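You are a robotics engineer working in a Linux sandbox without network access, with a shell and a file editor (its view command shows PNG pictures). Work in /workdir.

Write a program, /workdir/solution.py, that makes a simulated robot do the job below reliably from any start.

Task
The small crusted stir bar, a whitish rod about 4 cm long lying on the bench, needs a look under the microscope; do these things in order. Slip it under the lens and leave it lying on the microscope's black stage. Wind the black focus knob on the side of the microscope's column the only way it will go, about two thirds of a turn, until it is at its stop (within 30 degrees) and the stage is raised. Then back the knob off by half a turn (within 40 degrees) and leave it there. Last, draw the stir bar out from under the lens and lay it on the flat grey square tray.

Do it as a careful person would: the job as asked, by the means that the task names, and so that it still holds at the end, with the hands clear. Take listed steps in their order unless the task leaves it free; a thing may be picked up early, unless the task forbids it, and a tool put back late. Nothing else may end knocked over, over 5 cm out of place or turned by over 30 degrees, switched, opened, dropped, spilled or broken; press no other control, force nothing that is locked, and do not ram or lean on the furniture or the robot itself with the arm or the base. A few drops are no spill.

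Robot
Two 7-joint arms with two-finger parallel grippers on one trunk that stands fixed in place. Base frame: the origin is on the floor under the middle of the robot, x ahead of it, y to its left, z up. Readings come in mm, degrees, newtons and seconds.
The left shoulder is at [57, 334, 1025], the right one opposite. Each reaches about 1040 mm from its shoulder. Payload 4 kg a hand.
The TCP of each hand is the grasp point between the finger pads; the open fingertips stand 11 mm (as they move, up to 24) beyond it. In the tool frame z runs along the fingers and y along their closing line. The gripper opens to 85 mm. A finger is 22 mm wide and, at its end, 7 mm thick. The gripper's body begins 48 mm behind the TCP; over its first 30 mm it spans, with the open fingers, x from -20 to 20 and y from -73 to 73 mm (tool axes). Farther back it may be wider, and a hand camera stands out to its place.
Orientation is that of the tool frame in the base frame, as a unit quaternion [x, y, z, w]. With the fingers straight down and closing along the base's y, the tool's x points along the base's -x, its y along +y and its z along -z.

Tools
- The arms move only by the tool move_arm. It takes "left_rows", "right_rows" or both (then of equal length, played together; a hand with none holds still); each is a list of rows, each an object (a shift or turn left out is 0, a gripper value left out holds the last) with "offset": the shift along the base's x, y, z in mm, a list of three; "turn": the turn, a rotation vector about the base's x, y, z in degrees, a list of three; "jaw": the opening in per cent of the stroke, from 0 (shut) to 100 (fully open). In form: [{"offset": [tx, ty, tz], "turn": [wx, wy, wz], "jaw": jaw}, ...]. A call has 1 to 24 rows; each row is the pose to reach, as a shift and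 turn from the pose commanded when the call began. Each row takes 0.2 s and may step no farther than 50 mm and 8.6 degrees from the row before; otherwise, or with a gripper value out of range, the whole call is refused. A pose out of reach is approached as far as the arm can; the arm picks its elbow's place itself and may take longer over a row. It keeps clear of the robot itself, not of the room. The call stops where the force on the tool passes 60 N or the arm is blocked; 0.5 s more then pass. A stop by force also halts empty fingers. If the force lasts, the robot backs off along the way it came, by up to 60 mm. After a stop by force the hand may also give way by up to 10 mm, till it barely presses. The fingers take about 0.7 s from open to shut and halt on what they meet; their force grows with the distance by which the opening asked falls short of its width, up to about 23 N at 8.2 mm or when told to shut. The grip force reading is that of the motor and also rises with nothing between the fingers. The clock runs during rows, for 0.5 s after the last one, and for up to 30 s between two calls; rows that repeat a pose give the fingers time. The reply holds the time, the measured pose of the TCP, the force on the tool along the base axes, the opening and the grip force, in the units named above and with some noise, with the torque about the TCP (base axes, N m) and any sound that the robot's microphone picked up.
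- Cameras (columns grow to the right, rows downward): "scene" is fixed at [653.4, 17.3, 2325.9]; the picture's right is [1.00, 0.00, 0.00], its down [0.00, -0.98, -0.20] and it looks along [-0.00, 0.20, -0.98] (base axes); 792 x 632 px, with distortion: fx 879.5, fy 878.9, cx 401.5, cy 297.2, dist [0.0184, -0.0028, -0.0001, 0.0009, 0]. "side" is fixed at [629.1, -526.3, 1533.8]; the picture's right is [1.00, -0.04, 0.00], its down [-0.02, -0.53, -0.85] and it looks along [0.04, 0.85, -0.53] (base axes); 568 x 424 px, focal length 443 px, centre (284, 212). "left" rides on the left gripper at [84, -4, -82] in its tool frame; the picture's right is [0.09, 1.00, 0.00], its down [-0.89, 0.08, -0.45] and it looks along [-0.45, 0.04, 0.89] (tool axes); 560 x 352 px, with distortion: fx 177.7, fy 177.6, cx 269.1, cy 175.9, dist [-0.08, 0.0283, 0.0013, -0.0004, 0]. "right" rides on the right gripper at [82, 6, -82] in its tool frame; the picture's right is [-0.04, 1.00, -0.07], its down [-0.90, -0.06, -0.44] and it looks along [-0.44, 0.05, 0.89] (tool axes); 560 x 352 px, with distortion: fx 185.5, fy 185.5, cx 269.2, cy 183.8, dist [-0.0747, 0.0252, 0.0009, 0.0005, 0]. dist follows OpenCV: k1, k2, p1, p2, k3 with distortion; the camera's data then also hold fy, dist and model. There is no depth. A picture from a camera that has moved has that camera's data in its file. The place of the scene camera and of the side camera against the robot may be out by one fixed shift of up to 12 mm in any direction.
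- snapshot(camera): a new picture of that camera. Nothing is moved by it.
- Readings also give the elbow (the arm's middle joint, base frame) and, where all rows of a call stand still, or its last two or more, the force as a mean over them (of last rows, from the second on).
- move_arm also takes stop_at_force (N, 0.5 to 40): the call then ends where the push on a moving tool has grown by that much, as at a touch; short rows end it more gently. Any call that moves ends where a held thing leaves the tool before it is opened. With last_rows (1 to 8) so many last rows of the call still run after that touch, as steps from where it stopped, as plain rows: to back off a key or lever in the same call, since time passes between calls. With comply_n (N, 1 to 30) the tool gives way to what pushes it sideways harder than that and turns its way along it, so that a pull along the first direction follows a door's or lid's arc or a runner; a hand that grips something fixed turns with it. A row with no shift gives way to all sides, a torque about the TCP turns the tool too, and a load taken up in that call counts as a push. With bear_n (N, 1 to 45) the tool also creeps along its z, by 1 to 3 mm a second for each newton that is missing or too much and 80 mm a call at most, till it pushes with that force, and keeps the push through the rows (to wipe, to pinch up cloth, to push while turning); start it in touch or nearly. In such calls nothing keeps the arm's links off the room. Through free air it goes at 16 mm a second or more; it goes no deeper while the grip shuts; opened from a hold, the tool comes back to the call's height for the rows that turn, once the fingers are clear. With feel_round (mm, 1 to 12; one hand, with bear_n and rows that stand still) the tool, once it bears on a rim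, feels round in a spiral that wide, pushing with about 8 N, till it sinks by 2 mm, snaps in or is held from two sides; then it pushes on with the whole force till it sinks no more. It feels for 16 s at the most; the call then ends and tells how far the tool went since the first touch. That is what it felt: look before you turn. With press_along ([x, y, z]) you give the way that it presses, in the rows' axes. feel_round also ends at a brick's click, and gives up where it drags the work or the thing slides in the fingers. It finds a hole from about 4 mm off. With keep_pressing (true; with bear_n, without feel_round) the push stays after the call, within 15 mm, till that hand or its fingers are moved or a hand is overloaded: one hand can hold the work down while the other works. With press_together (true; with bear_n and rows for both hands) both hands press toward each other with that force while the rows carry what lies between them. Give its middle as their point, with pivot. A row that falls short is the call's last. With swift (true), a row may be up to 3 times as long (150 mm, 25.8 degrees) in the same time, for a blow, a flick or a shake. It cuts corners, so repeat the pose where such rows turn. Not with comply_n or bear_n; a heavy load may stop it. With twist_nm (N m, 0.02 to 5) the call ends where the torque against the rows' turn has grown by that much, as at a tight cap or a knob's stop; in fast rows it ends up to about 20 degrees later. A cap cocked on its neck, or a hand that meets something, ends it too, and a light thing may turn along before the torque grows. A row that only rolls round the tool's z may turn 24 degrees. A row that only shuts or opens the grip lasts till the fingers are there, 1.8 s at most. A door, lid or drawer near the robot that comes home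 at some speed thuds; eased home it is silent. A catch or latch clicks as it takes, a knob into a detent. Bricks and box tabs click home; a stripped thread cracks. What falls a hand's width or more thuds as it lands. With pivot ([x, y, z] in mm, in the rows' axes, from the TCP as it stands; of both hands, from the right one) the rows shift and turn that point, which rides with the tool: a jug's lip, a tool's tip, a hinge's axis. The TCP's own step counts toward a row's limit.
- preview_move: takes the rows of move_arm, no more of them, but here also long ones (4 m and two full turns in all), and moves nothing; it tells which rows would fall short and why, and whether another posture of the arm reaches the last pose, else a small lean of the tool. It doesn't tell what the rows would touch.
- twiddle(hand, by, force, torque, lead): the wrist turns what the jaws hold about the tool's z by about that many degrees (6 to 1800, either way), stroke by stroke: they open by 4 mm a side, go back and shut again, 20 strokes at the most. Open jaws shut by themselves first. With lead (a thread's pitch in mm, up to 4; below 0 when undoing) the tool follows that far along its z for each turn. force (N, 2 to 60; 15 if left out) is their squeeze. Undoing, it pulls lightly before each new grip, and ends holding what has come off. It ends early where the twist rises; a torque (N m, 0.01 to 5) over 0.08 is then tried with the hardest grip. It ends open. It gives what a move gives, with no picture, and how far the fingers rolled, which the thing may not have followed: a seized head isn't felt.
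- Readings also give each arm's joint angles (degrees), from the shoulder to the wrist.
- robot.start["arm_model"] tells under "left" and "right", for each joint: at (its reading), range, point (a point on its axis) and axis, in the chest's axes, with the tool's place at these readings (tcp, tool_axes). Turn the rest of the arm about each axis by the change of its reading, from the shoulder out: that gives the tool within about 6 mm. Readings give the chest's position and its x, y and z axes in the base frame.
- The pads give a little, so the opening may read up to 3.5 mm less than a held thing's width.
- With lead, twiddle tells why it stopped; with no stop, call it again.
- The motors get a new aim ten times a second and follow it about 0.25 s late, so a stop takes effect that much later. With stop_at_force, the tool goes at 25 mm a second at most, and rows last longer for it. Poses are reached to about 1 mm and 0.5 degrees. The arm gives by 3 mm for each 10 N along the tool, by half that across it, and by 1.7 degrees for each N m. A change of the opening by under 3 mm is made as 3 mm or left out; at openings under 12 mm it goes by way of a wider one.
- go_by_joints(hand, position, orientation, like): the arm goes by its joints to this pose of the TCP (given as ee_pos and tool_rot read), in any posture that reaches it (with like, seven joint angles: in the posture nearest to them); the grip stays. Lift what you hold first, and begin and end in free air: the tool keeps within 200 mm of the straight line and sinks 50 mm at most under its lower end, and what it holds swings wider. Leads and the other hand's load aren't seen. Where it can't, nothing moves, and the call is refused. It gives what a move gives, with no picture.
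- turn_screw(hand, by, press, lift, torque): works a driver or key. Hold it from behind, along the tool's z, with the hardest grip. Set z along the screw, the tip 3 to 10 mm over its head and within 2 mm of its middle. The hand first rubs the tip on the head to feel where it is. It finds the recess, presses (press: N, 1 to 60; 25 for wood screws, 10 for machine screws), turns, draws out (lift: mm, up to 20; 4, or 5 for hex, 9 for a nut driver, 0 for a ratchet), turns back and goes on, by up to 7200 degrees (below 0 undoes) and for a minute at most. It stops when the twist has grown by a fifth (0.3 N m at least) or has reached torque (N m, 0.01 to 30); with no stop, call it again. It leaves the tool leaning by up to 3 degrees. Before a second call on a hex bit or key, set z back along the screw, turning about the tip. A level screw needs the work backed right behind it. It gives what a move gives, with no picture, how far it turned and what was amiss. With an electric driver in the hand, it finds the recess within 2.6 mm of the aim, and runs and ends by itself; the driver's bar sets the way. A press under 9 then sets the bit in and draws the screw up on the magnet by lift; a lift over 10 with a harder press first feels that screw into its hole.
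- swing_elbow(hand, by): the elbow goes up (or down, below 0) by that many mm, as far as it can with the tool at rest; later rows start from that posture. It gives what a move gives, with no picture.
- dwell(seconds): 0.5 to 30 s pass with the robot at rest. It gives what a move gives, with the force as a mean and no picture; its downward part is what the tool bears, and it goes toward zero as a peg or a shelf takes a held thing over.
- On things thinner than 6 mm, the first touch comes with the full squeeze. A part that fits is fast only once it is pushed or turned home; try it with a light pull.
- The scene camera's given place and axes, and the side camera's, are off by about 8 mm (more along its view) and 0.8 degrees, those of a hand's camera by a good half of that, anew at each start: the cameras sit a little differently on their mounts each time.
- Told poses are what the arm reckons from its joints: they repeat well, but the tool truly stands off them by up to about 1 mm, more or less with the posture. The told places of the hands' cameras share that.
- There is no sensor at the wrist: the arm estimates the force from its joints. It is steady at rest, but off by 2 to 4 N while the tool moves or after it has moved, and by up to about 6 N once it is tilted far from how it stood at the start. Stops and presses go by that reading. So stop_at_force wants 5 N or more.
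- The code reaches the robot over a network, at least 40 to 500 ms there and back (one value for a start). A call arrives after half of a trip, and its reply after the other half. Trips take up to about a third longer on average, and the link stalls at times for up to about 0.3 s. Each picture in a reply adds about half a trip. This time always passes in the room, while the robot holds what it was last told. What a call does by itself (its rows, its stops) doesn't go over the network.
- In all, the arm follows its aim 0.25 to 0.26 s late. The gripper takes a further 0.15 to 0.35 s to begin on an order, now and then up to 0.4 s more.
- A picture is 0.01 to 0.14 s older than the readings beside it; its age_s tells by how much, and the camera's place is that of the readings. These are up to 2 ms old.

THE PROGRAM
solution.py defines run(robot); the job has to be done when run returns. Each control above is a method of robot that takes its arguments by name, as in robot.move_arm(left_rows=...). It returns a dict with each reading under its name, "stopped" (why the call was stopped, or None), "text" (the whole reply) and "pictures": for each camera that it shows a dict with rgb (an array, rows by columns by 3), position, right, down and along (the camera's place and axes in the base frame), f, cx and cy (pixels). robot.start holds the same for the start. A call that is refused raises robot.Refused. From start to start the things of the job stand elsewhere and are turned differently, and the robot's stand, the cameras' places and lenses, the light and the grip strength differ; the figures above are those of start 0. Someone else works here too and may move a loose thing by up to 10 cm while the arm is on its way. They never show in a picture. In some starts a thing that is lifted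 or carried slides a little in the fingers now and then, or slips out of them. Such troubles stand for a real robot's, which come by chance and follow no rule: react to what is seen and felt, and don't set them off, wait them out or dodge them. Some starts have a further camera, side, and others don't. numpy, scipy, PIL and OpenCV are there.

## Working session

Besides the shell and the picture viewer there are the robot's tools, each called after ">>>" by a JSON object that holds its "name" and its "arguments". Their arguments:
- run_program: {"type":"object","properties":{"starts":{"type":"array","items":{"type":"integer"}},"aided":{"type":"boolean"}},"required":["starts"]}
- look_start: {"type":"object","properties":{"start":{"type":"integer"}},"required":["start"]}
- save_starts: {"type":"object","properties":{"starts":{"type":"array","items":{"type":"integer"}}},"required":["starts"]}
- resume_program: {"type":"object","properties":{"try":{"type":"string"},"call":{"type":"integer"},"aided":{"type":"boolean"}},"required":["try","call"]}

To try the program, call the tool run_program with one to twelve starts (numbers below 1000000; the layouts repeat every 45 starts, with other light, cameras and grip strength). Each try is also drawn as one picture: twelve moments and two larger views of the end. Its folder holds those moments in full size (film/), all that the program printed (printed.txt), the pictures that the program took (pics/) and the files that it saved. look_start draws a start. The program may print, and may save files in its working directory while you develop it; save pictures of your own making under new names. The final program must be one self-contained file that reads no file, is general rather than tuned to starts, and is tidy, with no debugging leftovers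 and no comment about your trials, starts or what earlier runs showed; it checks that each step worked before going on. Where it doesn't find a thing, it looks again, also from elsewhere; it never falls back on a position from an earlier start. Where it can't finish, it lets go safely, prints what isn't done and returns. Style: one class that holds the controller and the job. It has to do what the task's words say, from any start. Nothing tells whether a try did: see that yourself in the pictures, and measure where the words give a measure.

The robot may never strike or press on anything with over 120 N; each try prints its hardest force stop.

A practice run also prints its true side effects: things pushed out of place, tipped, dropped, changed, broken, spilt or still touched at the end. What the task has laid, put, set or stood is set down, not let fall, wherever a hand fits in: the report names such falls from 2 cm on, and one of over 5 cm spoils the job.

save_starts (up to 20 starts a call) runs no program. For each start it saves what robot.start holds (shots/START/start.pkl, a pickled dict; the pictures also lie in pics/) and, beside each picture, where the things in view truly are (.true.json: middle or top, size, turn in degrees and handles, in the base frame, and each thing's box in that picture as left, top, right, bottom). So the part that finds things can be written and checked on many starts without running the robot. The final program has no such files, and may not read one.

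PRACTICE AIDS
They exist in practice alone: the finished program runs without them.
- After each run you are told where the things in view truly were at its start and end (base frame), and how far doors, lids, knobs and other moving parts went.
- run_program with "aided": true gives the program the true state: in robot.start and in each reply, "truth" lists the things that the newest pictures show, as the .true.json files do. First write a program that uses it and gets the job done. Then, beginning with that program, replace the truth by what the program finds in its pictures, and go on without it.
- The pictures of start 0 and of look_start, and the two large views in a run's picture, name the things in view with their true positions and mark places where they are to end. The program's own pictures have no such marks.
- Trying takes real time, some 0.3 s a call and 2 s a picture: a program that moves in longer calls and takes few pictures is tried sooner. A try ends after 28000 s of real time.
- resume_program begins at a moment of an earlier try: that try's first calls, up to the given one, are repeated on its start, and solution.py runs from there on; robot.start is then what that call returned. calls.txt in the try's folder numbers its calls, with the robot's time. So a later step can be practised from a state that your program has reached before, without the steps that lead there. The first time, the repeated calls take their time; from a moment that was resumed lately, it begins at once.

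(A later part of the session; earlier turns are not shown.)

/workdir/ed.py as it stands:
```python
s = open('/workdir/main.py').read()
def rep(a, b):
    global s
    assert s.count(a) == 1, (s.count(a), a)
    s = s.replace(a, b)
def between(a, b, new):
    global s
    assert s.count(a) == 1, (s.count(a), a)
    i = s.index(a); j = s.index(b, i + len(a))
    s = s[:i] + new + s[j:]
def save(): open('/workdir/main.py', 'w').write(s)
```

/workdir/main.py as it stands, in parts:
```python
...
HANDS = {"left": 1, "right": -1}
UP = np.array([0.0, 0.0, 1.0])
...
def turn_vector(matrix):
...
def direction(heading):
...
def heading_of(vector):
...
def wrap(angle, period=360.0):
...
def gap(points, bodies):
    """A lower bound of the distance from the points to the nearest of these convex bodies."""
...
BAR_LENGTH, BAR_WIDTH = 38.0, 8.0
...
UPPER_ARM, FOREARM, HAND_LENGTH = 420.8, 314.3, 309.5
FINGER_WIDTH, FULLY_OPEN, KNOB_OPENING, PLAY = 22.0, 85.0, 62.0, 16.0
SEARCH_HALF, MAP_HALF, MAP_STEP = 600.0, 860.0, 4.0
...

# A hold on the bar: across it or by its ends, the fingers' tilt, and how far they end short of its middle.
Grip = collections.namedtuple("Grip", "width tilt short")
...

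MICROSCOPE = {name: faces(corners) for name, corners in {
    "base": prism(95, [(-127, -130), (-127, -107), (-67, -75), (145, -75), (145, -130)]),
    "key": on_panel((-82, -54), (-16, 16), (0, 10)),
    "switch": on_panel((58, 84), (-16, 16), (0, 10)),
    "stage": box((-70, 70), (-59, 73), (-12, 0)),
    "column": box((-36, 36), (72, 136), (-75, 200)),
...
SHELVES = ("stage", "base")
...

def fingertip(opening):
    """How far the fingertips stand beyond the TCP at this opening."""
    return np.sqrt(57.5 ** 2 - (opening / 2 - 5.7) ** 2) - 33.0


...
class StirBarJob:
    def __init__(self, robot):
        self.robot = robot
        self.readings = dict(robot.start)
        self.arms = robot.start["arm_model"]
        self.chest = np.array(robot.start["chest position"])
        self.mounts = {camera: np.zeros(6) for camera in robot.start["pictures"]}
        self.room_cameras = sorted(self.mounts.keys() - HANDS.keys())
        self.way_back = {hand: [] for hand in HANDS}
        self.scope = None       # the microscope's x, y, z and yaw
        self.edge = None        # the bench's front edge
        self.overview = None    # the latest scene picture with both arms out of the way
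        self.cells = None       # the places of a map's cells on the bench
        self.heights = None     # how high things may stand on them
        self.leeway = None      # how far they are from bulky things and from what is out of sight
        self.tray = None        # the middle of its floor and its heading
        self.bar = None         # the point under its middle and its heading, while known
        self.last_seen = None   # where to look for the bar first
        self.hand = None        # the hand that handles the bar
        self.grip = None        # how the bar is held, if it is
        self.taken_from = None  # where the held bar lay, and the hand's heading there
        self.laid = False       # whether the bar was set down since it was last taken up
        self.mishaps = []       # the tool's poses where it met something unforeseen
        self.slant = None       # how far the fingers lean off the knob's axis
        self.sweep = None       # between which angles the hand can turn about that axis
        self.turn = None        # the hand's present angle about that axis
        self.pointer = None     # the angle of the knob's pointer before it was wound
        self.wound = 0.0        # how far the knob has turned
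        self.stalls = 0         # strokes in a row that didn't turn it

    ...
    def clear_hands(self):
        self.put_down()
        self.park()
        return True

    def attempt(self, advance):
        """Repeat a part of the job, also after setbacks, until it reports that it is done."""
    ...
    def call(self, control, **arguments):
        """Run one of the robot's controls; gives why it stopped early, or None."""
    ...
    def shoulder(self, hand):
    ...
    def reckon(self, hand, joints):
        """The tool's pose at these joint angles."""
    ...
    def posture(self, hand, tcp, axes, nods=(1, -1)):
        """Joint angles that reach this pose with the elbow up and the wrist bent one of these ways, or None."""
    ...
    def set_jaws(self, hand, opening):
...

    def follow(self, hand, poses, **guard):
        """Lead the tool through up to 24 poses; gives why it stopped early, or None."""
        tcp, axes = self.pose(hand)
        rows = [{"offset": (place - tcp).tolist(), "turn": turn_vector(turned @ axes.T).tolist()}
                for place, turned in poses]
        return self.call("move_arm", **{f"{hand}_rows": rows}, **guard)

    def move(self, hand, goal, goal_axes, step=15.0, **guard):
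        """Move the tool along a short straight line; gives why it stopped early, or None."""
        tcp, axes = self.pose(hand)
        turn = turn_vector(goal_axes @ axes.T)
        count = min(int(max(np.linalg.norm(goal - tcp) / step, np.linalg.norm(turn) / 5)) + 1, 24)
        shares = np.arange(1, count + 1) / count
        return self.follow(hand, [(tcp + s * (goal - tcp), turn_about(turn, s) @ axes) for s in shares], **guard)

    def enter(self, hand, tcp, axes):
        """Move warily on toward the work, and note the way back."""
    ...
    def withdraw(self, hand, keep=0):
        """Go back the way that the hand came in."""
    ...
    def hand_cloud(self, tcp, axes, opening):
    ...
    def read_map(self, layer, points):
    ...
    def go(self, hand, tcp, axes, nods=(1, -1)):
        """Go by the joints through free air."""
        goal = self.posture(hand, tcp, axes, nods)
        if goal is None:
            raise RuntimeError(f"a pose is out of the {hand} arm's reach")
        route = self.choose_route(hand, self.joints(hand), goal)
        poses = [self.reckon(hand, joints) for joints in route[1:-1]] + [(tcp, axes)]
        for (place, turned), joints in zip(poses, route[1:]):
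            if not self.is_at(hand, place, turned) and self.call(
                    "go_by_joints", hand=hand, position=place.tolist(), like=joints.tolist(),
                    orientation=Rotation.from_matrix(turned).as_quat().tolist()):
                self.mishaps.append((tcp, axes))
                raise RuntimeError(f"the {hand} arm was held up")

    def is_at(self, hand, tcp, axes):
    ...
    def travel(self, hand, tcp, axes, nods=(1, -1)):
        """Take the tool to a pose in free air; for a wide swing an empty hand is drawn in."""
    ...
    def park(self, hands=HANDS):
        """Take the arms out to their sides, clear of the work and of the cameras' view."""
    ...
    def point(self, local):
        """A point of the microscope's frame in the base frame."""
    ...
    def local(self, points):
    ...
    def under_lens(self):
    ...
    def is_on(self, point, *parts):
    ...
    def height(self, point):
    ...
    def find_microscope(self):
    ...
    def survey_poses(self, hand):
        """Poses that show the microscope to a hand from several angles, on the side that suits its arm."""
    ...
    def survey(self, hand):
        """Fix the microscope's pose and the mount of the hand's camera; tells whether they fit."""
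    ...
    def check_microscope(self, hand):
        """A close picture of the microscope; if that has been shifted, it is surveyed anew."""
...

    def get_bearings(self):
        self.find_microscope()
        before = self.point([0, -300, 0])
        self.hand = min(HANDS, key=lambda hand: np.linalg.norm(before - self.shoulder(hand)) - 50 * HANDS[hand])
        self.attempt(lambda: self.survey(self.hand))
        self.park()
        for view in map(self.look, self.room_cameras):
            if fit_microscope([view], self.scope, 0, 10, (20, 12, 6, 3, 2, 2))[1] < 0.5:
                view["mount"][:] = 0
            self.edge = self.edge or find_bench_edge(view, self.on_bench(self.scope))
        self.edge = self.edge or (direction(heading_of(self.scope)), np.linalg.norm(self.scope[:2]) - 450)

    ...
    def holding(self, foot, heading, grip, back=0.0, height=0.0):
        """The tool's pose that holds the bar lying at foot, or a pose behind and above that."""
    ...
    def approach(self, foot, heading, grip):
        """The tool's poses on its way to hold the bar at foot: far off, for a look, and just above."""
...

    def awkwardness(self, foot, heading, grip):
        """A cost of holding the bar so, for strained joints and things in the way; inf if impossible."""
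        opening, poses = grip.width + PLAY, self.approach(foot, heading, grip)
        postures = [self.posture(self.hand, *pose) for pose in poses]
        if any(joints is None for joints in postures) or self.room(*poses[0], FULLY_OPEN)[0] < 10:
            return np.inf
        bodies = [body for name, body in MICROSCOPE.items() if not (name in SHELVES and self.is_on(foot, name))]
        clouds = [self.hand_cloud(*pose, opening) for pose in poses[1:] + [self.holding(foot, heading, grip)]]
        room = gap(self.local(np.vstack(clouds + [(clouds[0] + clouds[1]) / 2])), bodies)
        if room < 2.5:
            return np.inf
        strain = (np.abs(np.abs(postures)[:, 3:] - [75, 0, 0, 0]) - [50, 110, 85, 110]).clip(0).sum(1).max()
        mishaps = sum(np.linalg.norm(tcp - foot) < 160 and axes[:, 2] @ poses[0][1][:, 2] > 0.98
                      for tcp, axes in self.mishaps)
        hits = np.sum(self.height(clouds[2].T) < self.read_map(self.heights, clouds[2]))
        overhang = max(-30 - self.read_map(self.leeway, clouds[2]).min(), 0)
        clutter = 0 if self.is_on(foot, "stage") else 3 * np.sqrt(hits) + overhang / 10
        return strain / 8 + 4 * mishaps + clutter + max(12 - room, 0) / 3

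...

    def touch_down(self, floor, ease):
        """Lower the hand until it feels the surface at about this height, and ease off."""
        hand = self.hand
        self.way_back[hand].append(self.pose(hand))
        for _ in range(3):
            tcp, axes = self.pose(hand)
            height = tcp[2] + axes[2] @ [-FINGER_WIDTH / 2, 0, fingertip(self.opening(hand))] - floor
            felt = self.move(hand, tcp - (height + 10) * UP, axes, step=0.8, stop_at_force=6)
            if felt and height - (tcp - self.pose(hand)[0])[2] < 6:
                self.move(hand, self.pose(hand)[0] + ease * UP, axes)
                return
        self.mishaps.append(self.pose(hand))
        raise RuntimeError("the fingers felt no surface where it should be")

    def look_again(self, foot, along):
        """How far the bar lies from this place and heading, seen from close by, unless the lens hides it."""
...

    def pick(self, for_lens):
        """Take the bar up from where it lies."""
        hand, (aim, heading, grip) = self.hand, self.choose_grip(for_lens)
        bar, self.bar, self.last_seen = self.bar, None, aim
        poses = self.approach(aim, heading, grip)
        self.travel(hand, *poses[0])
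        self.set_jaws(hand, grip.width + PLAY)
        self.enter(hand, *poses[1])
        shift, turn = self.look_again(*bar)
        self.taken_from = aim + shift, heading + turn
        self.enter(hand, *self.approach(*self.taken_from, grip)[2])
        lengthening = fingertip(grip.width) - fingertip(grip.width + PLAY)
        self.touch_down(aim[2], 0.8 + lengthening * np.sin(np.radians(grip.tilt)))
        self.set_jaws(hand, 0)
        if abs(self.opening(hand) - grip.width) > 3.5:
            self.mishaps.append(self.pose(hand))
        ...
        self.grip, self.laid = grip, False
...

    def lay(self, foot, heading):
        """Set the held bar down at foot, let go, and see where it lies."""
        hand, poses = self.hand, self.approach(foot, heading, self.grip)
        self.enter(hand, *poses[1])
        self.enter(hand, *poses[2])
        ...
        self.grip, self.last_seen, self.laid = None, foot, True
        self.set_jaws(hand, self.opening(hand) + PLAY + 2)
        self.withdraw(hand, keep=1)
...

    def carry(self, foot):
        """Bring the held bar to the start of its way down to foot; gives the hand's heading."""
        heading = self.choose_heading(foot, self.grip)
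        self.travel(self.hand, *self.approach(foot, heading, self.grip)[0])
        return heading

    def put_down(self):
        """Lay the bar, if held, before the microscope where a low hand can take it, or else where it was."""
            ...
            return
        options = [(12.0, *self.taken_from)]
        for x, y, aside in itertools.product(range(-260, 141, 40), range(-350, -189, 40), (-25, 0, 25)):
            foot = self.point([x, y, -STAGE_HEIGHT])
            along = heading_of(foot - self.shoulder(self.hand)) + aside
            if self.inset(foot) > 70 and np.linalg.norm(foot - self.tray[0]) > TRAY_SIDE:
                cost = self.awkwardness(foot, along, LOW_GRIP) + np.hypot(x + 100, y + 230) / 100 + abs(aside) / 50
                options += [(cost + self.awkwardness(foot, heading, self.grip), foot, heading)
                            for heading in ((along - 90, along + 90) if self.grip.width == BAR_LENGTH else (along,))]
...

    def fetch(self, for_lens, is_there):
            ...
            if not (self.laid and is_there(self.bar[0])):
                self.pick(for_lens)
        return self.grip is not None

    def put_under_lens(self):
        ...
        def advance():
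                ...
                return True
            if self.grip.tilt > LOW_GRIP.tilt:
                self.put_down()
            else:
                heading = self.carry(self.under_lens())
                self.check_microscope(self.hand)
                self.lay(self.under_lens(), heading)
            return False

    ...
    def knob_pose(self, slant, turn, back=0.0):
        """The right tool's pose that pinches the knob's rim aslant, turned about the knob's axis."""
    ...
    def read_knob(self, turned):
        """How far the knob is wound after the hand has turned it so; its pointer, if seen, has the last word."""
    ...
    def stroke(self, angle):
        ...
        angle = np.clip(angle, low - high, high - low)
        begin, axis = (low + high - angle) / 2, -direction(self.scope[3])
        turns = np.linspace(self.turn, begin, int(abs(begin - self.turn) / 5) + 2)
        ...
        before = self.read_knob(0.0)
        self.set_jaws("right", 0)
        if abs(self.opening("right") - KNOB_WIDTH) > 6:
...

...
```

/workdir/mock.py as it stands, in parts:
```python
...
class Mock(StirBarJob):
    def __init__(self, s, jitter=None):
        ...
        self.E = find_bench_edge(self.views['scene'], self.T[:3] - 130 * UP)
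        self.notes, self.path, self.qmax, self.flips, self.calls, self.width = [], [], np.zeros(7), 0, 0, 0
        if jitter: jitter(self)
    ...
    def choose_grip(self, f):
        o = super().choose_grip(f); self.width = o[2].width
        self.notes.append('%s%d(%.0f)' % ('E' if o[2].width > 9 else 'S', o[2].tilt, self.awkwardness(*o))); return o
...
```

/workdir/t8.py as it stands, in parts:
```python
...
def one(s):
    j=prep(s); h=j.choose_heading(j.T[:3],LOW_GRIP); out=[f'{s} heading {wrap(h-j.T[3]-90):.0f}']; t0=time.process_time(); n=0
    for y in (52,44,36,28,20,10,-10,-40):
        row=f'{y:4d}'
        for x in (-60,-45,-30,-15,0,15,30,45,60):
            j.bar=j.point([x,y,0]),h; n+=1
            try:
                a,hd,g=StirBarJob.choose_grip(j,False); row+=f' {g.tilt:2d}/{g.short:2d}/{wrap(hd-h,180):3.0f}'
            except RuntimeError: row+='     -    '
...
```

View /workdir/my/v.png

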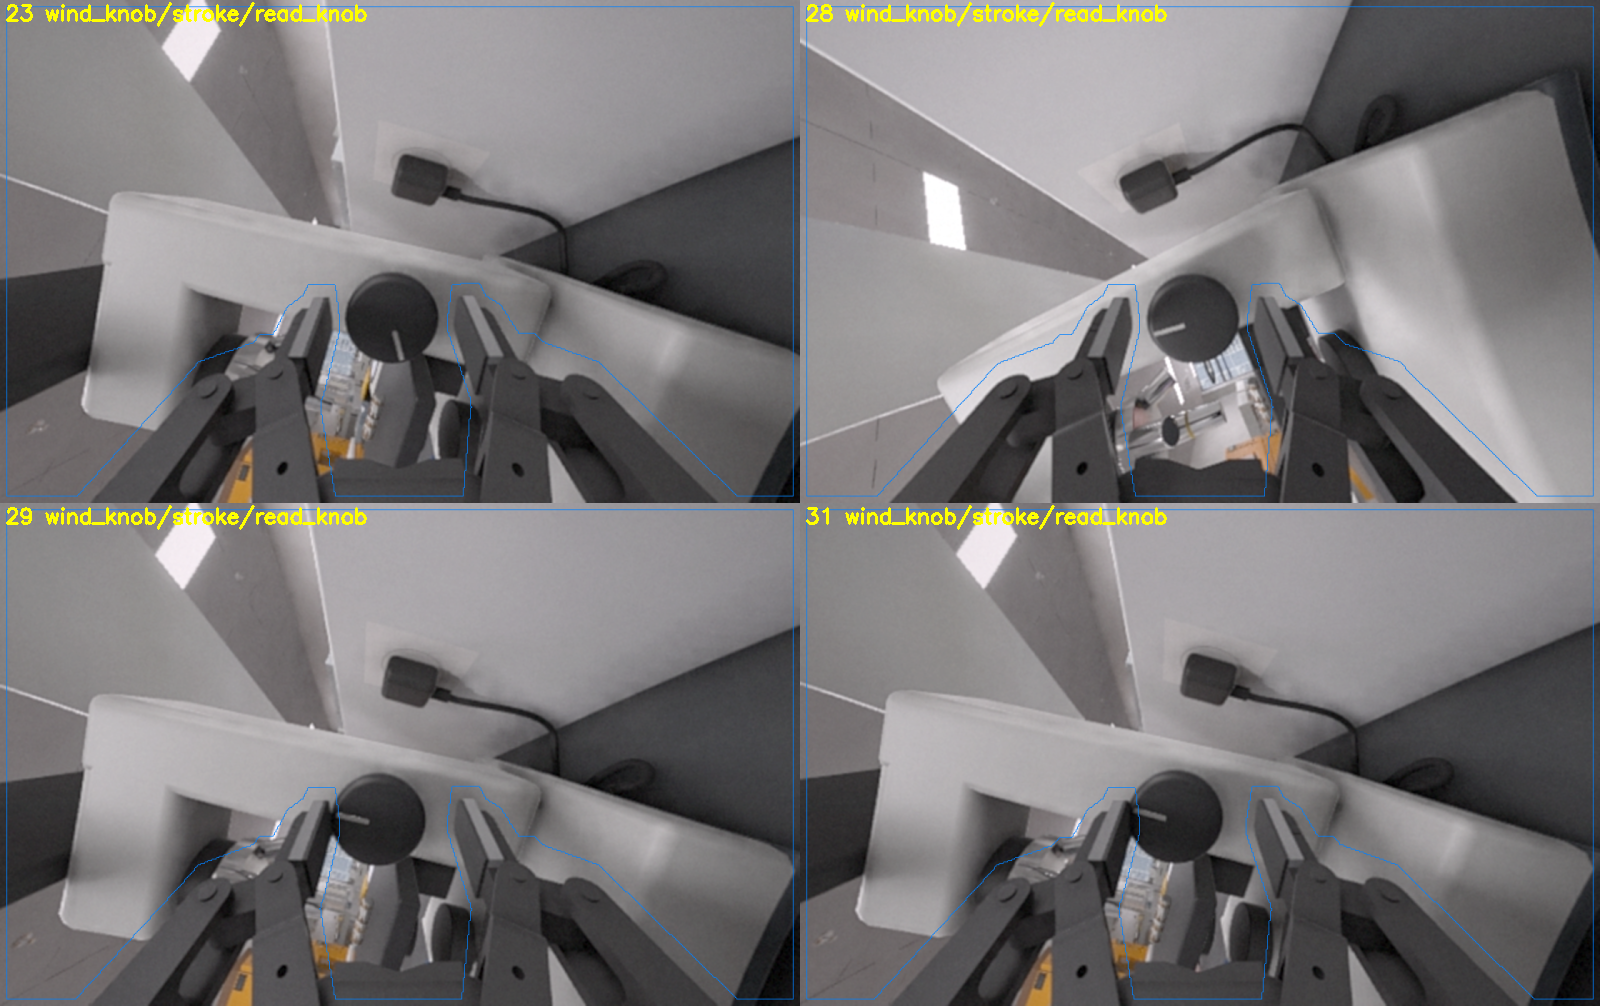

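```bash
cd /workdir && export OMP_NUM_THREADS=1 OPENBLAS_NUM_THREADS=1; grep -h -o -E "(stopped|row [0-9]+|out of reach).*" runs/01[0-3]*/trace.txt | sed -E 's/[0-9.]+/N/g; s/left|right/H/g' | sort | uniq -c | cut -c1-150; grep -h -i -o ".\{60\}out of reach.\{0,120\}" runs/00*/printed.txt | head -2
python3 - <<'E'
from ed import *
import ed
between("# A hold on the bar:", "MICROSCOPE = {", '''# A hold on the bar: across it or by its ends, the fingers' tilt, how far they end short of its middle,
# and how much wider than it they open.
Grip = collections.namedtuple("Grip", "width tilt short play", defaults=[16.0])
LOW_GRIP = Grip(BAR_WIDTH, 28, 4)
GRIPS = [Grip(BAR_WIDTH, tilt, short) for tilt in (28, 21, 15) for short in (4, 8, 12)]
GRIPS += [Grip(BAR_LENGTH, tilt, -2) for tilt in (28, 21, 15)]
GRIPS += [Grip(width, tilt, short) for width in (BAR_WIDTH, BAR_LENGTH)
          for tilt, short in ((45, 0), (60, 2), (75, 6), (89, 11))]

''')
rep("FINGER_WIDTH, FULLY_OPEN, KNOB_OPENING, PLAY = 22.0, 85.0, 62.0, 16.0", "FINGER_WIDTH, FULLY_OPEN, KNOB_OPENING = 22.0, 85.0, 64.0")
rep('''        self.way_back = {hand: [] for hand in HANDS}
''', '''        self.way_back = {hand: [] for hand in HANDS}
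        self.commanded = {}     # each tool's commanded pose, where that may differ from the measured one
''')
between("    def follow(self, hand, poses, **guard):", "    def move(self, hand, goal", '''    def follow(self, hand, poses, **guard):
        """Lead the tool through up to 24 poses; gives why it stopped early, or None."""
        tcp, axes = self.commanded.pop(hand, self.pose(hand))
        rows = [{"offset": (place - tcp).tolist(), "turn": turn_vector(turned @ axes.T).tolist()}
                for place, turned in poses]
        stopped = self.call("move_arm", **{f"{hand}_rows": rows}, **guard)
        if not stopped and "out of reach" not in self.readings["text"]:
            self.commanded[hand] = poses[-1]
        return stopped

''')
rep('''        poses = [self.reckon(hand, joints) for joints in route[1:-1]] + [(tcp, axes)]
        for (place, turned), joints in zip(poses, route[1:]):
            if not self.is_at(hand, place, turned) and self.call(
                    "go_by_joints", hand=hand, position=place.tolist(), like=joints.tolist(),
                    orientation=Rotation.from_matrix(turned).as_quat().tolist()):
''', '''        poses = [self.reckon(hand, joints) for joints in route[1:-1]] + [(tcp, axes)]
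        for (place, turned), joints in zip(poses, route[1:]):
            if self.is_at(hand, place, turned):
                continue
            self.commanded.pop(hand, None)
            if self.call("go_by_joints", hand=hand, position=place.tolist(), like=joints.tolist(),
                         orientation=Rotation.from_matrix(turned).as_quat().tolist()):
''')
between("    def awkwardness(self, foot, heading, grip):", "    def touch_down(self", '''    def awkwardness(self, hand, foot, heading, grip):
        """A cost of holding the bar so, for strained joints and things in the way; inf if impossible."""
        poses = self.approach(foot, heading, grip)
        postures = [self.posture(hand, *pose) for pose in poses]
        if any(joints is None for joints in postures) or self.room(*poses[0], FULLY_OPEN)[0] < 10:
            return np.inf
        bodies = [body for name, body in MICROSCOPE.items() if not (name in SHELVES and self.is_on(foot, name))]
        near, above, down = (self.hand_cloud(*pose, grip.width + grip.play)
                             for pose in poses[1:] + [self.holding(foot, heading, grip)])
        room = gap(self.local(np.vstack([near, (near + above) / 2, above, down])), bodies)
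        if room < 2.5:
            return np.inf
        strain = (np.abs(np.abs(postures)[:, 3:] - [75, 0, 0, 0]) - [50, 110, 85, 110]).clip(0).sum(1).max()
        mishaps = sum(np.linalg.norm(tcp - foot) < 160 and axes[:, 2] @ poses[0][1][:, 2] > 0.98
                      for tcp, axes in self.mishaps)
        hits = np.sum(self.height(down.T) < self.read_map(self.heights, down))
        overhang = max(-30 - self.read_map(self.leeway, down).min(), 0)
        clutter = 0 if self.is_on(foot, "stage") else 3 * np.sqrt(hits) + overhang / 10
        return strain / 8 + 4 * mishaps + clutter + max(12 - room, 0) / 3

    def crookedness(self, hand, foot, heading):
        """A cost of a low hand that doesn't point the way of its arm."""
        return (wrap(heading - heading_of(foot - self.shoulder(hand))) / 45) ** 2

    def choose_heading(self, foot, grip):
        """The easiest heading of the hand for laying the bar at foot; on the stage, rather from its front."""
        cost, heading = min(
            (self.awkwardness(self.hand, foot, heading, grip) + self.crookedness(self.hand, foot, heading)
             + self.is_on(foot, "stage") * (wrap(heading - self.scope[3] - 90) / 26) ** 2, heading)
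            for heading in heading_of(foot - self.shoulder(self.hand)) + np.arange(-90, 91, 5))
        if cost == np.inf:
            raise RuntimeError("there is no way to lay the stir bar there")
        return heading

    def choose_grip(self, for_lens):
        """The easiest way to take the bar, as (hand, aim, heading, grip).

        Fingers that come askew meet the bar where it lies and turn it into line as they shut.
        """
        foot, along = self.bar
        on_stage, options = self.is_on(foot, "stage"), []
        for hand, grip, half_turn, skew in itertools.product(self.able_hands(), GRIPS, (0, 180), range(-56, 57, 8)):
            by_ends = grip.width == BAR_LENGTH
            if (on_stage or grip.tilt >= LOW_GRIP.tilt) and (abs(skew) <= 8 or on_stage and not by_ends):
                heading = along + 90 * by_ends + half_turn + skew
                aim = foot + (grip.short + 4) * (direction(heading) - direction(heading - skew)) * on_stage
                grip = grip._replace(play=grip.play + (skew / 16) ** 2)
                cost = self.awkwardness(hand, aim, heading, grip) + 6 * (hand != self.hand)
                cost += self.crookedness(hand, foot, heading) * np.cos(np.radians(grip.tilt))
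                cost += abs(skew) / 6 + by_ends * (6 + abs(skew))
                if fits_under_lens(grip):
                    cost += (LOW_GRIP.tilt - grip.tilt) / 6 + (grip.short - LOW_GRIP.short) ** 2 / 10
                else:
                    cost += 2.5 if for_lens else 0.7
                options.append((cost, hand, aim, heading, grip))
        cost, *choice = min(options, key=lambda option: option[0])
        if cost == np.inf:
            self.bar = None
            raise RuntimeError("there is no way to take hold of the stir bar")
        return choice

''')
between("    def pick(self, for_lens):", "    def lay(self, foot, heading):", '''    def pick(self, hand, aim, heading, grip):
        """Take the bar up from where it lies."""
        bar, self.bar, self.last_seen = self.bar, None, aim
        if hand != self.hand:
            self.use_hand(hand)
        poses, opening = self.approach(aim, heading, grip), grip.width + grip.play
        self.travel(hand, *poses[0])
        self.set_jaws(hand, opening)
        self.enter(hand, *poses[1])
        shift, turn = self.look_again(*bar)
        self.taken_from = aim + shift, heading + turn
        self.enter(hand, *self.approach(*self.taken_from, grip)[2])
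        self.touch_down(aim[2], 0.8 + (fingertip(grip.width) - fingertip(opening)) * np.sin(np.radians(grip.tilt)))
        self.set_jaws(hand, 0)
        if abs(self.opening(hand) - grip.width) > 3.5:
            self.mishaps.append(self.pose(hand))
            self.set_jaws(hand, opening)
            raise RuntimeError("the fingers missed the stir bar")
        self.grip, self.laid = Grip(grip.width, max(grip.tilt, LOW_GRIP.tilt), grip.short), False
        if not self.is_on(aim, *SHELVES):
            del self.way_back[hand][1:]
        self.withdraw(hand)

''')
rep('''        hand, poses = self.hand, self.approach(foot, heading, self.grip)
''', '''        hand, grip, poses = self.hand, self.grip, self.approach(foot, heading, self.grip)
''')
rep("self.set_jaws(hand, self.opening(hand) + PLAY + 2)", "self.set_jaws(hand, grip.width + grip.play + 2)")
rep("cost = self.awkwardness(foot, along, LOW_GRIP) + np.hypot(x + 100, y + 230) / 100 + abs(aside) / 50\n", "cost = self.awkwardness(hand, foot, along, LOW_GRIP) + (np.hypot(x + 100, y + 230) + abs(aside)) / 100\n")
rep("self.awkwardness(foot, heading, self.grip), foot, heading)", "self.awkwardness(hand, foot, heading, self.grip), foot, heading)")
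rep("        options = [(12.0, *self.taken_from)]\n", "        hand, options = self.hand, [(25.0, *self.taken_from)]\n")
rep("along = heading_of(foot - self.shoulder(self.hand)) + aside", "along = heading_of(foot - self.shoulder(hand)) + aside")
rep('''        self.travel(self.hand, *self.approach(foot, heading, self.grip)[0])
        self.lay(foot, heading)''', '''        self.travel(hand, *self.approach(foot, heading, self.grip)[0])
        self.lay(foot, heading)''')
rep("self.pick(for_lens)", "self.pick(*self.choose_grip(for_lens))")
rep('''            if self.grip.tilt > LOW_GRIP.tilt:
                self.put_down()
            else:
                heading = self.carry(self.under_lens())
                self.check_microscope(self.hand)
                self.lay(self.under_lens(), heading)
''', '''            if fits_under_lens(self.grip):
                heading = self.carry(self.under_lens())
                self.check_microscope(self.hand)
                self.lay(self.under_lens(), heading)
            else:
                self.put_down()
''')
rep('''def fingertip(opening):''', '''def fits_under_lens(grip):
    """Whether the bar is held lengthwise by a low hand."""
    return grip.width == BAR_WIDTH and grip.tilt <= LOW_GRIP.tilt


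def fingertip(opening):''')
between("    def get_bearings(self):", "        self.park()\n        for view in map(self.look", '''    def able_hands(self):
        """The hands that can work at the microscope."""
        return [hand for hand in HANDS
                if hand == self.hand or all(self.posture(hand, *pose) is not None for pose in self.survey_poses(hand))]

    def use_hand(self, hand):
        self.park()
        self.attempt(lambda: self.survey(hand))
        self.hand = hand

    def get_bearings(self):
        self.find_microscope()
        before = self.point([0, -300, 0])
        self.use_hand(min(HANDS, key=lambda hand: np.linalg.norm(before - self.shoulder(hand)) - 50 * HANDS[hand]))
''')
between('''        begin, axis = (low + high - angle) / 2''', '''        self.set_jaws("right", 0)''', '''        begin, axis, wound = (low + high - angle) / 2, -direction(self.scope[3]), self.wound
        turns = np.linspace(self.turn, begin, int(abs(begin - self.turn) / 5) + 2)
        poses = [self.knob_pose(self.slant, turn) for turn in turns[1:]]
        if self.follow("right", poses) or not self.is_at("right", *poses[-1]):
            raise RuntimeError("the right hand was held up at the knob")
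        before = self.read_knob(0.0)
        if abs(before - wound) > 18:
            raise RuntimeError("an open finger dragged the knob")
''')
save()
E
grep -n "PLAY" main.py; awk 'length>120{print FNR": "$0}' main.py
sed -i 's/self.width = o\[2\].width/self.width = o[3].width/; s/(.E. if o\[2\].width > 9 else .S., o\[2\].tilt, self.awkwardness(\*o))/(o[0][0] + ("E" if o[3].width > 9 else "S"), o[3].tilt, self.awkwardness(*o))/; s/self.awkwardness(foot, heading, self.grip)/self.awkwardness(self.hand, foot, heading, self.grip)/; s/self.notes, self.path,/self.readings["text"] = ""; self.notes, self.path,/' mock.py
python3 - <<'E'
s=open('/workdir/t8.py').read()
s=s.replace("a,hd,g=","hh,a,hd,g=").replace("f' {g.tilt:2d}/","f' {hh[0]}{g.tilt:2d}/").replace("'     -    '","'     -     '").replace("(52,44,36,28,20,10,-10,-40)","(52,46,40,32)").replace("(-60,-45,-30,-15,0,15,30,45,60)","(-45,-35,-25,-15,-5,5,15,25,35,45)")
open('/workdir/t8.py','w').write(s)
E
timeout 500 python3 t8.py 0 19 6 25
```

```text
      2 stopped (H hand): the arm was blocked (hand on something outside); the commanded pose is now the measured o
      1 stopped (H hand): the force on the tool passed its limit at N N (the readings are from after the stop); th
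      4 stopped (H hand): the held thing H the tool; the commanded pose is now the measured one
     30 stopped in row N (H hand): the force on the tool changed by as much as was asked; the commanded pose now 
    106 stopped in row N (H hand): the force on the tool changed by as much as was asked; the commanded pose now l
      2 stopped in row N (H hand): the force on the tool changed by as much as was asked; the commanded pose now li
      3 stopped in row N (H hand): the held thing H the tool; the commanded pose is now the measured one
     17 stopped in row N (H hand): the torque grew by the amount asked; the commanded pose is now the measured one
0 heading -0
  52 l21/ 4/-24 l15/ 4/-32 l15/ 8/-32     -          -          -      l15/ 4/ 48 l21/ 4/ 40 l15/ 4/ 32 l21/ 4/ 24
  46 l21/ 4/-24 l15/ 4/-32 l15/ 4/-32     -      l15/12/  8 l15/12/ -8 l15/ 4/ 48 l15/ 4/ 32 l15/ 4/ 32 l21/ 4/ 24
  40 l15/ 4/-16 l15/ 4/-24 l15/ 4/-32 l15/ 8/-40 l15/ 8/  8 l15/ 8/ -8 l15/ 4/ 48 l15/ 4/ 32 l15/ 4/ 24 l15/ 4/ 16
  32 l15/ 4/ -8 l15/ 4/ -8 l15/ 4/-24 l15/ 8/-32 l15/ 4/  8 l15/ 4/ -8 l15/ 8/ 32 l15/ 4/ 24 l21/ 4/ 16 l15/ 4/  8  0.6s
19 heading -0
  52 l21/ 4/-24 l15/ 4/-32 l15/ 8/-32     -          -          -      r15/ 4/ 48 l21/ 4/ 40 l15/ 4/ 32 l21/ 4/ 24
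  46 l21/ 4/-24 l15/ 4/-32 l15/ 4/-32     -      l15/12/  8 l15/12/ -8 r15/ 4/ 48 l15/ 4/ 32 l15/ 4/ 32 l21/ 4/ 24
  40 l15/ 4/-16 l15/ 4/-24 l15/ 4/-32     -      l15/ 8/  8 l15/ 8/ -8 l15/ 8/ 40 l15/ 4/ 32 l15/ 4/ 24 l15/ 4/ 16
  32 l15/ 4/ -8 l15/ 4/ -8 l15/ 4/-16 l15/ 8/ 32 l15/ 4/ 16 l15/ 4/ -8 l15/ 4/-24 l15/ 4/ 24 l21/ 4/ 16 l15/ 4/  8  0.7s
6 heading 9
  52 r15/12/-24 r15/12/-32     -          -          -      r15/ 4/ 48 r21/ 4/ 40 r21/ 4/ 32 r21/ 4/ 24 r21/ 4/ 16
  46 r15/ 4/-24 r15/ 4/-32     -          -          -      r15/ 4/ 48 r21/ 4/ 40 r21/ 4/ 32 r21/ 4/ 24 r21/ 4/ 16
  40 r15/ 4/-24 r15/ 8/-24 r15/12/-32     -      r15/ 8/  0 r15/ 8/-24 r15/ 4/ 32 r15/ 4/ 16 r15/ 4/ 16 r15/ 4/  8
  32 r15/ 4/-16 r21/ 4/-24 r15/ 4/-32 r15/12/ 24 r15/ 4/  0 r15/ 4/-24 r15/ 4/ 32 r15/ 4/  8 r21/ 4/  8 r15/ 4/  0  0.5s
25 heading 3
  52 l21/ 4/-24 l15/ 4/-32 l15/ 4/-40 l15/ 8/-48     -      r15/ 8/ 56 l21/ 4/ 48 l15/ 4/ 32 l21/ 4/ 32 l15/ 4/ 16
  46 l15/ 4/-24 l15/ 4/-32 l15/ 4/-40 l15/ 4/-48     -      l15/ 4/ 56 l15/ 4/ 40 l15/ 4/ 32 l21/ 4/ 32 l15/ 4/ 16
  40 l15/ 4/-16 l15/ 4/-24 l15/ 4/-32 l15/ 4/-48 l15/ 8/  8 l15/ 8/-16 l15/ 4/ 40 l15/ 4/ 24 l15/ 4/ 24 l15/ 4/ 16
  32 l15/ 4/-16 l21/ 4/-16 l15/ 4/-24 l15/ 4/-48 l15/ 4/  8 l15/ 4/-16 l15/ 4/ 32 l15/ 4/ 16 l15/ 4/  8 l15/ 4/  8  0.8s
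```

```bash
cd /workdir && export OMP_NUM_THREADS=1 OPENBLAS_NUM_THREADS=1; grep -c "commanded\|able_hands\|fits_under_lens" main.py; cp main.py v4.py; grep -h -i -o ".\{0,80\}out of reach.\{0,120\}" runs/*/printed.txt runs/*/trace.txt | sed -E 's/[0-9.]+/N/g' | sort | uniq -c | sort -rn | head -3 | cut -c1-240; timeout 550 python3 mock.py | sed -E 's/ det[0-9]+//g; s/ q\[[^]]*\]//; s/ n[0-9]+ f[0-9] \[[^]]*\]//; s/ lay\[0, 0\]/ L/' | cut -c1-120
```

```text
9
      1 right hand out of reach, approached as far as the arm can: row N (row N: joint N at its end (N is at the shoulder); short by N mm and N de
0 l lS28(1) L(2) knob 40 [-16, 12] lS28(2) lay[94, -299](0) 6s
1 l lS89(0) lay[-100, -270](0) lS28(0) L(2) knob 16 [-16, 28] lS28(2) lay[86, -319](0) 7s
2 l lS28(1) L(2) knob 16 [-16, 28] lS28(2) lay[122, -237](0) 5s
3 l lS28(0) L(2) knob 16 [-16, 28] lS28(2) lay[167, -282](0) 5s
4 l lS28(0) L(2) knob 40 [-12, 12] lS28(2) lay[95, -287](0) 5s
5 l lS28(0) L(2) knob 16 [-16, 28] lS28(2) lay[126, -240](0) 7s
6 r rS28(1) L(2) knob 16 [-16, 28] rS28(2) lay[179, -257](0) 5s
7 r rE45(0) lay[-100, -230](0) rS28(0) L(2) knob 16 [-16, 28] rS28(2) lay[94, -224](0) 6s
8 l lS89(0) lay[-100, -230](0) lS28(0) L(2) knob 16 [-16, 24] lS28(2) lay[120, -224](0) 8s
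9 l lS89(0) lay[-60, -230](1) lS28(0) L(2) knob 34 [-16, 16] lS28(2) lay[158, -333](0) 6s
10 l lS89(0) lay[-60, -270](0) lS28(0) L(2) knob 16 [-16, 28] lS28(2) lay[117, -203](0) 6s
11 l lS89(0) lay[-60, -230](0) lS28(0) L(2) knob 31 [-16, 20] lS28(2) lay[150, -330](0) 6s
12 l lS28(0) L(2) knob 25 [-16, 20] lS28(2) lay[155, -324](0) 5s
13 r rS28(0) L(3) knob 16 [-16, 28] rS28(3) lay[101, -223](0) 5s
14 l lS28(1) L(2) knob 31 [-16, 16] lS28(2) lay[81, -300](0) 5s
15 l lS89(0) lay[-60, -270](0) lS28(0) L(2) knob 16 [-16, 28] lS28(2) lay[123, -237](0) 7s
16 l lS89(1) lay[-100, -230](0) lS28(0) L(2) knob 16 [-16, 28] lS28(2) lay[131, -239](0) 7s
17 l lS89(0) lay[-60, -310](0) lS28(0) L(2) knob 25 [-16, 20] lS28(2) lay[100, -204](0) 6s
18 l lS75(0) lay[-100, -230](0) lS28(0) L(2) knob 16 [-16, 28] lS28(2) lay[160, -321](0) 7s
19 l lS28(1) L(2) knob 16 [-16, 28] lS28(2) lay[57, -317](0) 6s
20 l lS89(0) lay[-100, -230](0) lS28(0) L(2) knob 16 [-16, 28] lS28(2) lay[55, -310](0) 6s
21 l lS28(0) L(2) knob 31 [-16, 20] lS28(2) lay[151, -309](0) 5s
22 l lS89(0) lay[-100, -270](0) lS28(0) L(2) knob 16 [-16, 28] lS28(2) lay[141, -316](0) 7s
23 l lS89(0) lay[-60, -270](0) lS28(0) L(2) knob 16 [-16, 28] lS28(2) lay[157, -312](0) 7s
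24 l lS28(1) L(2) knob 16 [-16, 28] lS28(2) lay[151, -318](0) 5s
25 l lS89(15) lay[-60, -190](0) lS28(0) L(2) knob 19 [-16, 24] lS28(2) lay[55, -324](0) 7s
26 l lS75(1) lay[-60, -230](0) lS28(0) L(2) knob 16 [-16, 24] lS28(2) lay[167, -260](0) 6s
27 l lS89(0) lay[-140, -310](0) lS28(0) L(2) knob 19 [-16, 24] lS28(2) lay[115, -256](0) 8s
28 l lS28(0) L(2) knob 16 [-16, 28] lS28(2) lay[156, -332](0) 8s
29 l lS89(3) lay[-100, -230](0) lS28(0) L(2) knob 16 [-16, 28] lS28(2) lay[148, -303](0) 7s
30 l lE28(3) lay[-100, -230](1) lS28(0) L(2) knob 16 [-16, 28] lS28(2) lay[54, -316](0) 7s
31 l lS28(0) L(2) knob 19 [-16, 24] lS28(2) lay[161, -354](0) 5s
32 l lS28(0) L(2) knob 16 [-16, 28] lS28(2) lay[77, -302](0) 6s
33 r rS89(0) lay[-20, -230](0) rS28(0) L(2) knob 16 [-16, 28] rS28(2) lay[90, -293](0) 6s
34 l lS28(0) L(2) knob 16 [-16, 28] lS28(2) lay[165, -266](0) 5s
35 l lS28(1) L(2) knob 16 [-16, 28] lS28(2) lay[80, -306](0) 6s
36 l lS89(0) lay[-100, -230](0) lS28(0) L(2) knob 16 [-16, 28] lS28(2) lay[97, -214](0) 6s
37 l lS28(1) L(2) knob 19 [-16, 24] lS28(2) lay[148, -322](0) 5s
38 l lS89(0) lay[-100, -270](0) lS28(0) L(2) knob 16 [-16, 28] lS28(2) lay[96, -297](0) 6s
39 l lS28(0) L(2) knob 19 [-16, 24] lS28(2) lay[104, -199](0) 5s
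40 l lS89(0) lay[-20, -230](2) lS28(0) L(2) knob 16 [-16, 28] lS28(2) lay[165, -270](3) 12s
41 l lS28(0) L(2) knob 37 [-12, 16] lS28(2) lay[54, -310](0) 5s
42 l lS28(1) L(2) knob 28 [-16, 20] lS28(2) lay[158, -332](0) 5s
43 l lS28(0) L(2) knob 19 [-16, 24] lS28(2) lay[112, -196](0) 5s
44 l lS89(0) lay[100, -350](0) lS28(0) L(2) knob 37 [-16, 16] lS28(2) lay[104, -227](0) 6s
```

```bash
cd /workdir && export OMP_NUM_THREADS=1 OPENBLAS_NUM_THREADS=1; python3 - <<'E'
from ed import *
rep('''LOW_GRIP = Grip(BAR_WIDTH, 28, 4)
''', '''LOW_GRIP = Grip(BAR_WIDTH, 28, 4)
RAKE = Grip(0.0, 15, -10, 0.0)  # shut fingers that bear on the bar to draw it out of a tight spot
''')
between("    def choose_grip(self, for_lens):", "        cost, *choice = min(", '''    def grip_options(self, foot, along):
        """Ways to get at the bar, as (risk, aim, heading, grip).

        On the stage the fingers may come well askew; they turn the bar into line as they shut.
        """
        on_stage = self.is_on(foot, "stage")
        for grip, half_turn, skew in itertools.product(GRIPS, (0, 180), range(-56, 57, 8)):
            by_ends = grip.width == BAR_LENGTH
            if (on_stage or grip.tilt >= LOW_GRIP.tilt) and (abs(skew) <= 8 or on_stage and not by_ends):
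                heading = along + 90 * by_ends + half_turn + skew
                aim = foot + (grip.short + 4) * (direction(heading) - direction(heading - skew)) * on_stage
                risk = abs(skew) / 6 + by_ends * (6 + abs(skew))
                if fits_under_lens(grip):
                    risk += (LOW_GRIP.tilt - grip.tilt) / 6 + (grip.short - LOW_GRIP.short) ** 2 / 10
                yield risk, aim, heading, grip._replace(play=grip.play + (skew / 16) ** 2)
        if on_stage:
            for heading, shift in itertools.product(range(0, 360, 5), range(-10, 11, 5)):
                yield 14 + abs(shift) / 3, foot + shift * direction(along) + 0.7 * BAR_WIDTH * UP, heading, RAKE

    def choose_grip(self, for_lens):
        """The easiest way to take the bar, as (hand, aim, heading, grip)."""
        options = []
        for hand, (risk, aim, heading, grip) in itertools.product(self.able_hands(), self.grip_options(*self.bar)):
            cost = risk + self.awkwardness(hand, aim, heading, grip) + 6 * (hand != self.hand)
            cost += self.crookedness(hand, aim, heading) * np.cos(np.radians(grip.tilt))
            if not fits_under_lens(grip):
                cost += 2.5 if for_lens else 0.7
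            options.append((cost, hand, aim, heading, grip))
''')
rep('''        self.set_jaws(hand, 0)
        if abs(self.opening(hand) - grip.width) > 3.5:''', '''        if grip == RAKE:
            tcp, axes = self.pose(hand)
            self.move(hand, tcp - 35 * direction(heading), axes, step=1.5, bear_n=6, press_along=[0, 0, -1])
            del self.way_back[hand][2:]
            raise RuntimeError("the stir bar had to be drawn out of a tight spot first")
        self.set_jaws(hand, 0)
        if abs(self.opening(hand) - grip.width) > 3.5:''')
save()
E
sed -i 's/(52,46,40,32)/(52,46,40)/; s/(-45,-35,-25,-15,-5,5,15,25,35,45)/(-35,-25,-18,-12,-5,2,8,15,25)/' t8.py; timeout 500 python3 t8.py 0 19 6 25
```

```text
0 heading -0
  52 l15/ 4/-32 l15/ 8/-32 l15/12/-40     -          -          -      r15/ 8/ 56 l15/ 4/ 48 l21/ 4/ 40
  46 l15/ 4/-32 l15/ 4/-32 l15/ 4/-40     -      l15/12/  8 l15/12/  0 r15/ 4/ 56 l15/ 4/ 48 l15/ 4/ 32
  40 l15/ 4/-24 l15/ 4/-32 l15/ 4/-40     -      l15/ 8/  8 l15/12/ -8 l15/12/-16 l15/ 4/ 48 l15/ 4/ 32  0.9s
19 heading -0
  52 l15/ 4/-32 l15/ 8/-32     -          -          -      r15/-10/ 65 r15/ 8/ 56 r15/ 4/ 48 l21/ 4/ 40
  46 l15/ 4/-32 l15/ 4/-32     -          -      l15/12/  8 l15/12/  0 r15/ 4/ 56 r15/ 4/ 48 l15/ 4/ 32
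  40 l15/ 4/-24 l15/ 4/-32 l15/ 8/-32     -      l15/ 8/  8 l15/12/ -8 l15/ 8/-16 l15/ 8/ 40 l15/ 4/ 32  1.1s
6 heading 9
  52 r15/12/-32     -          -          -      r15/-10/ 69 r15/ 8/ 56 r15/ 4/ 48 r21/ 4/ 40 r21/ 4/ 32
  46 r15/ 4/-32     -          -          -      r15/-10/ 69 r15/ 4/ 56 r15/ 4/ 48 r21/ 4/ 40 r21/ 4/ 32
  40 r15/ 8/-24 r15/12/-32     -          -      r15/ 8/  0 r15/ 8/-16 r15/ 4/ 48 r15/ 4/ 32 r15/ 4/ 16  1.0s
25 heading 3
  52 l15/ 4/-32 l15/ 4/-40 l15/ 4/-48 l15/-10/-48     -      r15/-10/ 57 l15/-10/ 52 l21/ 4/ 48 l15/ 4/ 32
  46 l15/ 4/-32 l15/ 4/-40 l21/ 4/-48 l15/ 8/-56     -      l15/12/ -8 l15/ 4/ 56 l15/ 4/ 40 l15/ 4/ 32
  40 l15/ 4/-24 l15/ 4/-32 l15/ 4/-40 l15/ 4/-56 l15/ 8/  8 l15/ 4/ -8 l15/ 8/-16 l15/ 4/ 40 l15/ 4/ 24  1.3s
```

```bash
cd /workdir && export OMP_NUM_THREADS=1 OPENBLAS_NUM_THREADS=1; python3 - <<'E'
from ed import *
between("RAKE = Grip(", "GRIPS = [Grip(BAR_WIDTH", '''RAKE = Grip(40.0, 12, -5, 0.0)  # one finger bears on the bar to draw it out, with room for the lens between the two
''')
between("            for heading, shift in itertools.product(range(0, 360, 5)", "    def choose_grip(self, for_lens):", '''            for heading, shift, side in itertools.product(range(0, 360, 6), (-11, -6, 0, 6, 11), (-90, 90)):
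                top = foot + shift * direction(along) + 0.7 * BAR_WIDTH * UP
                yield 14 + abs(shift) / 3, top + (RAKE.width / 2 + 4) * direction(heading + side), heading, RAKE

''')
between("        near, above, down = (", "        if room < 2.5:", '''        near, above, down = (np.vstack([self.hand_cloud(*pose, grip.width + play) for play in {0, grip.play}])
                             for pose in poses[1:] + [self.holding(foot, heading, grip)])
        room = gap(self.local(np.vstack([near, (near + above) / 2, above, down])), bodies)
''')
save()
E
sed -i 's/(52,46,40)/(52,44,36,28,20)/' t8.py; timeout 550 python3 t8.py 0 19 6 25
```

```text
0 heading -0
  52 l15/ 4/-32 l15/ 8/-32 l12/-5/-33 l12/-5/-33 l12/-5/-39 l12/-5/ 45 l12/-5/ 39 l15/ 4/ 48 l21/ 4/ 40
  44 l15/ 4/-32 l15/ 4/-32 l15/ 4/-40 l12/-5/-21 l12/-5/-39 l12/-5/ 45 l12/-5/ 39 l15/ 4/ 48 l15/ 4/ 32
  36 l15/ 4/-16 l15/ 4/-24 l15/ 4/-40 l12/-5/-21 l12/-5/-39 l12/-5/ 51 l12/-5/ 15 l15/ 4/ 40 l15/ 4/ 24
  28 l21/ 4/ -8 l15/ 4/-16 l15/ 4/-32 l15/ 8/-24 l15/ 8/-40 l15/ 8/ 48 l15/ 8/ 32 l15/ 4/ 32 l15/ 4/ 16
  20 l21/ 4/  0 l15/ 4/ -8 l15/ 4/ -8 l15/ 8/  0 l15/ 8/  0 l15/ 8/  0 l15/ 8/  0 l15/ 4/  8 l15/ 4/  8  2.1s
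19 heading -0
  52 l15/ 4/-32 l15/ 8/-32 l12/-5/-29 l12/-5/-35 r12/-5/ 61 l12/-5/ 49 r15/ 8/ 56 r15/ 4/ 48 l21/ 4/ 40
  44 l15/ 4/-32 l15/ 4/-32 l15/12/-32 l12/-5/-23 l12/-5/-41 l12/-5/ 49 l12/-5/ 43 r15/ 4/ 48 l15/ 4/ 32
  36 l15/ 4/-16 l15/ 4/-24 l15/ 4/-32 l12/-5/-23 l12/-5/-41 l12/-5/ 49 l12/-5/ 43 l15/ 4/ 40 l15/ 4/ 24
  28 l21/ 4/ -8 l15/ 4/-16 l15/ 4/-32 l15/ 8/-24 l15/ 8/-40 l12/-5/ 49 l15/ 8/ 32 l15/ 4/ 32 l15/ 4/ 16
  20 l21/ 4/  0 l15/ 4/ -8 l15/ 4/ -8 l15/ 8/  0 l15/ 8/  0 l15/ 8/  0 l15/ 8/  0 l15/ 4/  8 l15/ 4/  8  2.5s
6 heading 9
  52 r12/-5/-25 r12/-5/-31 r12/-5/ 59     -      r12/-5/ 41 r15/ 8/ 56 r15/ 4/ 48 r21/ 4/ 40 r21/ 4/ 32
  44 r15/ 4/-32 r12/-5/-13 r12/-5/ 65 r12/-5/ 59 r12/-5/ 53 r15/ 4/ 56 r15/ 4/ 48 r21/ 4/ 40 r21/ 4/ 32
  36 r15/ 4/-24 r15/ 8/-32 r12/-5/-13 r12/-5/ 59 r12/-5/ 53 r15/ 4/ 56 r15/ 4/ 48 r15/ 4/ 32 r15/ 4/ 16
  28 r15/ 4/-16 r15/ 8/-24 r15/12/-16 r12/-5/ 53 r12/-5/ 53 r15/12/  8 r15/ 8/ 24 r15/ 8/ 16 r15/ 4/  8
  20 r21/ 4/ -8 r15/ 8/ -8 r15/ 8/ -8 r15/ 8/  0 r15/ 8/  0 r15/ 8/  0 r15/ 4/  8 r15/ 4/  0 r15/ 4/  0  2.0s
25 heading 3
  52 l15/ 4/-32 l15/ 4/-40 l15/ 4/-48 l12/-5/-42 l12/-5/-42 l12/-5/ 42 l15/12/ 48 l21/ 4/ 48 l15/ 4/ 32
  44 l15/ 4/-32 l15/ 4/-40 l21/ 4/-48 l15/ 4/-56 l12/-5/-42 l12/-5/ 42 l15/ 4/ 56 l15/ 4/ 40 l15/ 4/ 32
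  36 l15/ 4/-16 l15/ 4/-32 l15/ 4/-40 l15/ 4/-56 l12/-5/-42 l12/-5/ 48 l15/ 8/ 48 l15/ 4/ 40 l15/ 4/ 24
  28 l15/ 4/ -8 l15/ 4/-16 l15/ 4/-32 l15/ 8/-32 l15/ 8/-48 l15/ 8/ 48 l15/ 8/ 32 l15/ 4/ 32 l15/ 4/  8
  20 l15/ 4/  0 l15/ 4/ -8 l15/ 8/  0 l15/ 8/  0 l15/ 8/  0 l15/ 8/  0 l15/ 8/  0 l15/ 4/  8 l15/ 4/  0  2.8s
```

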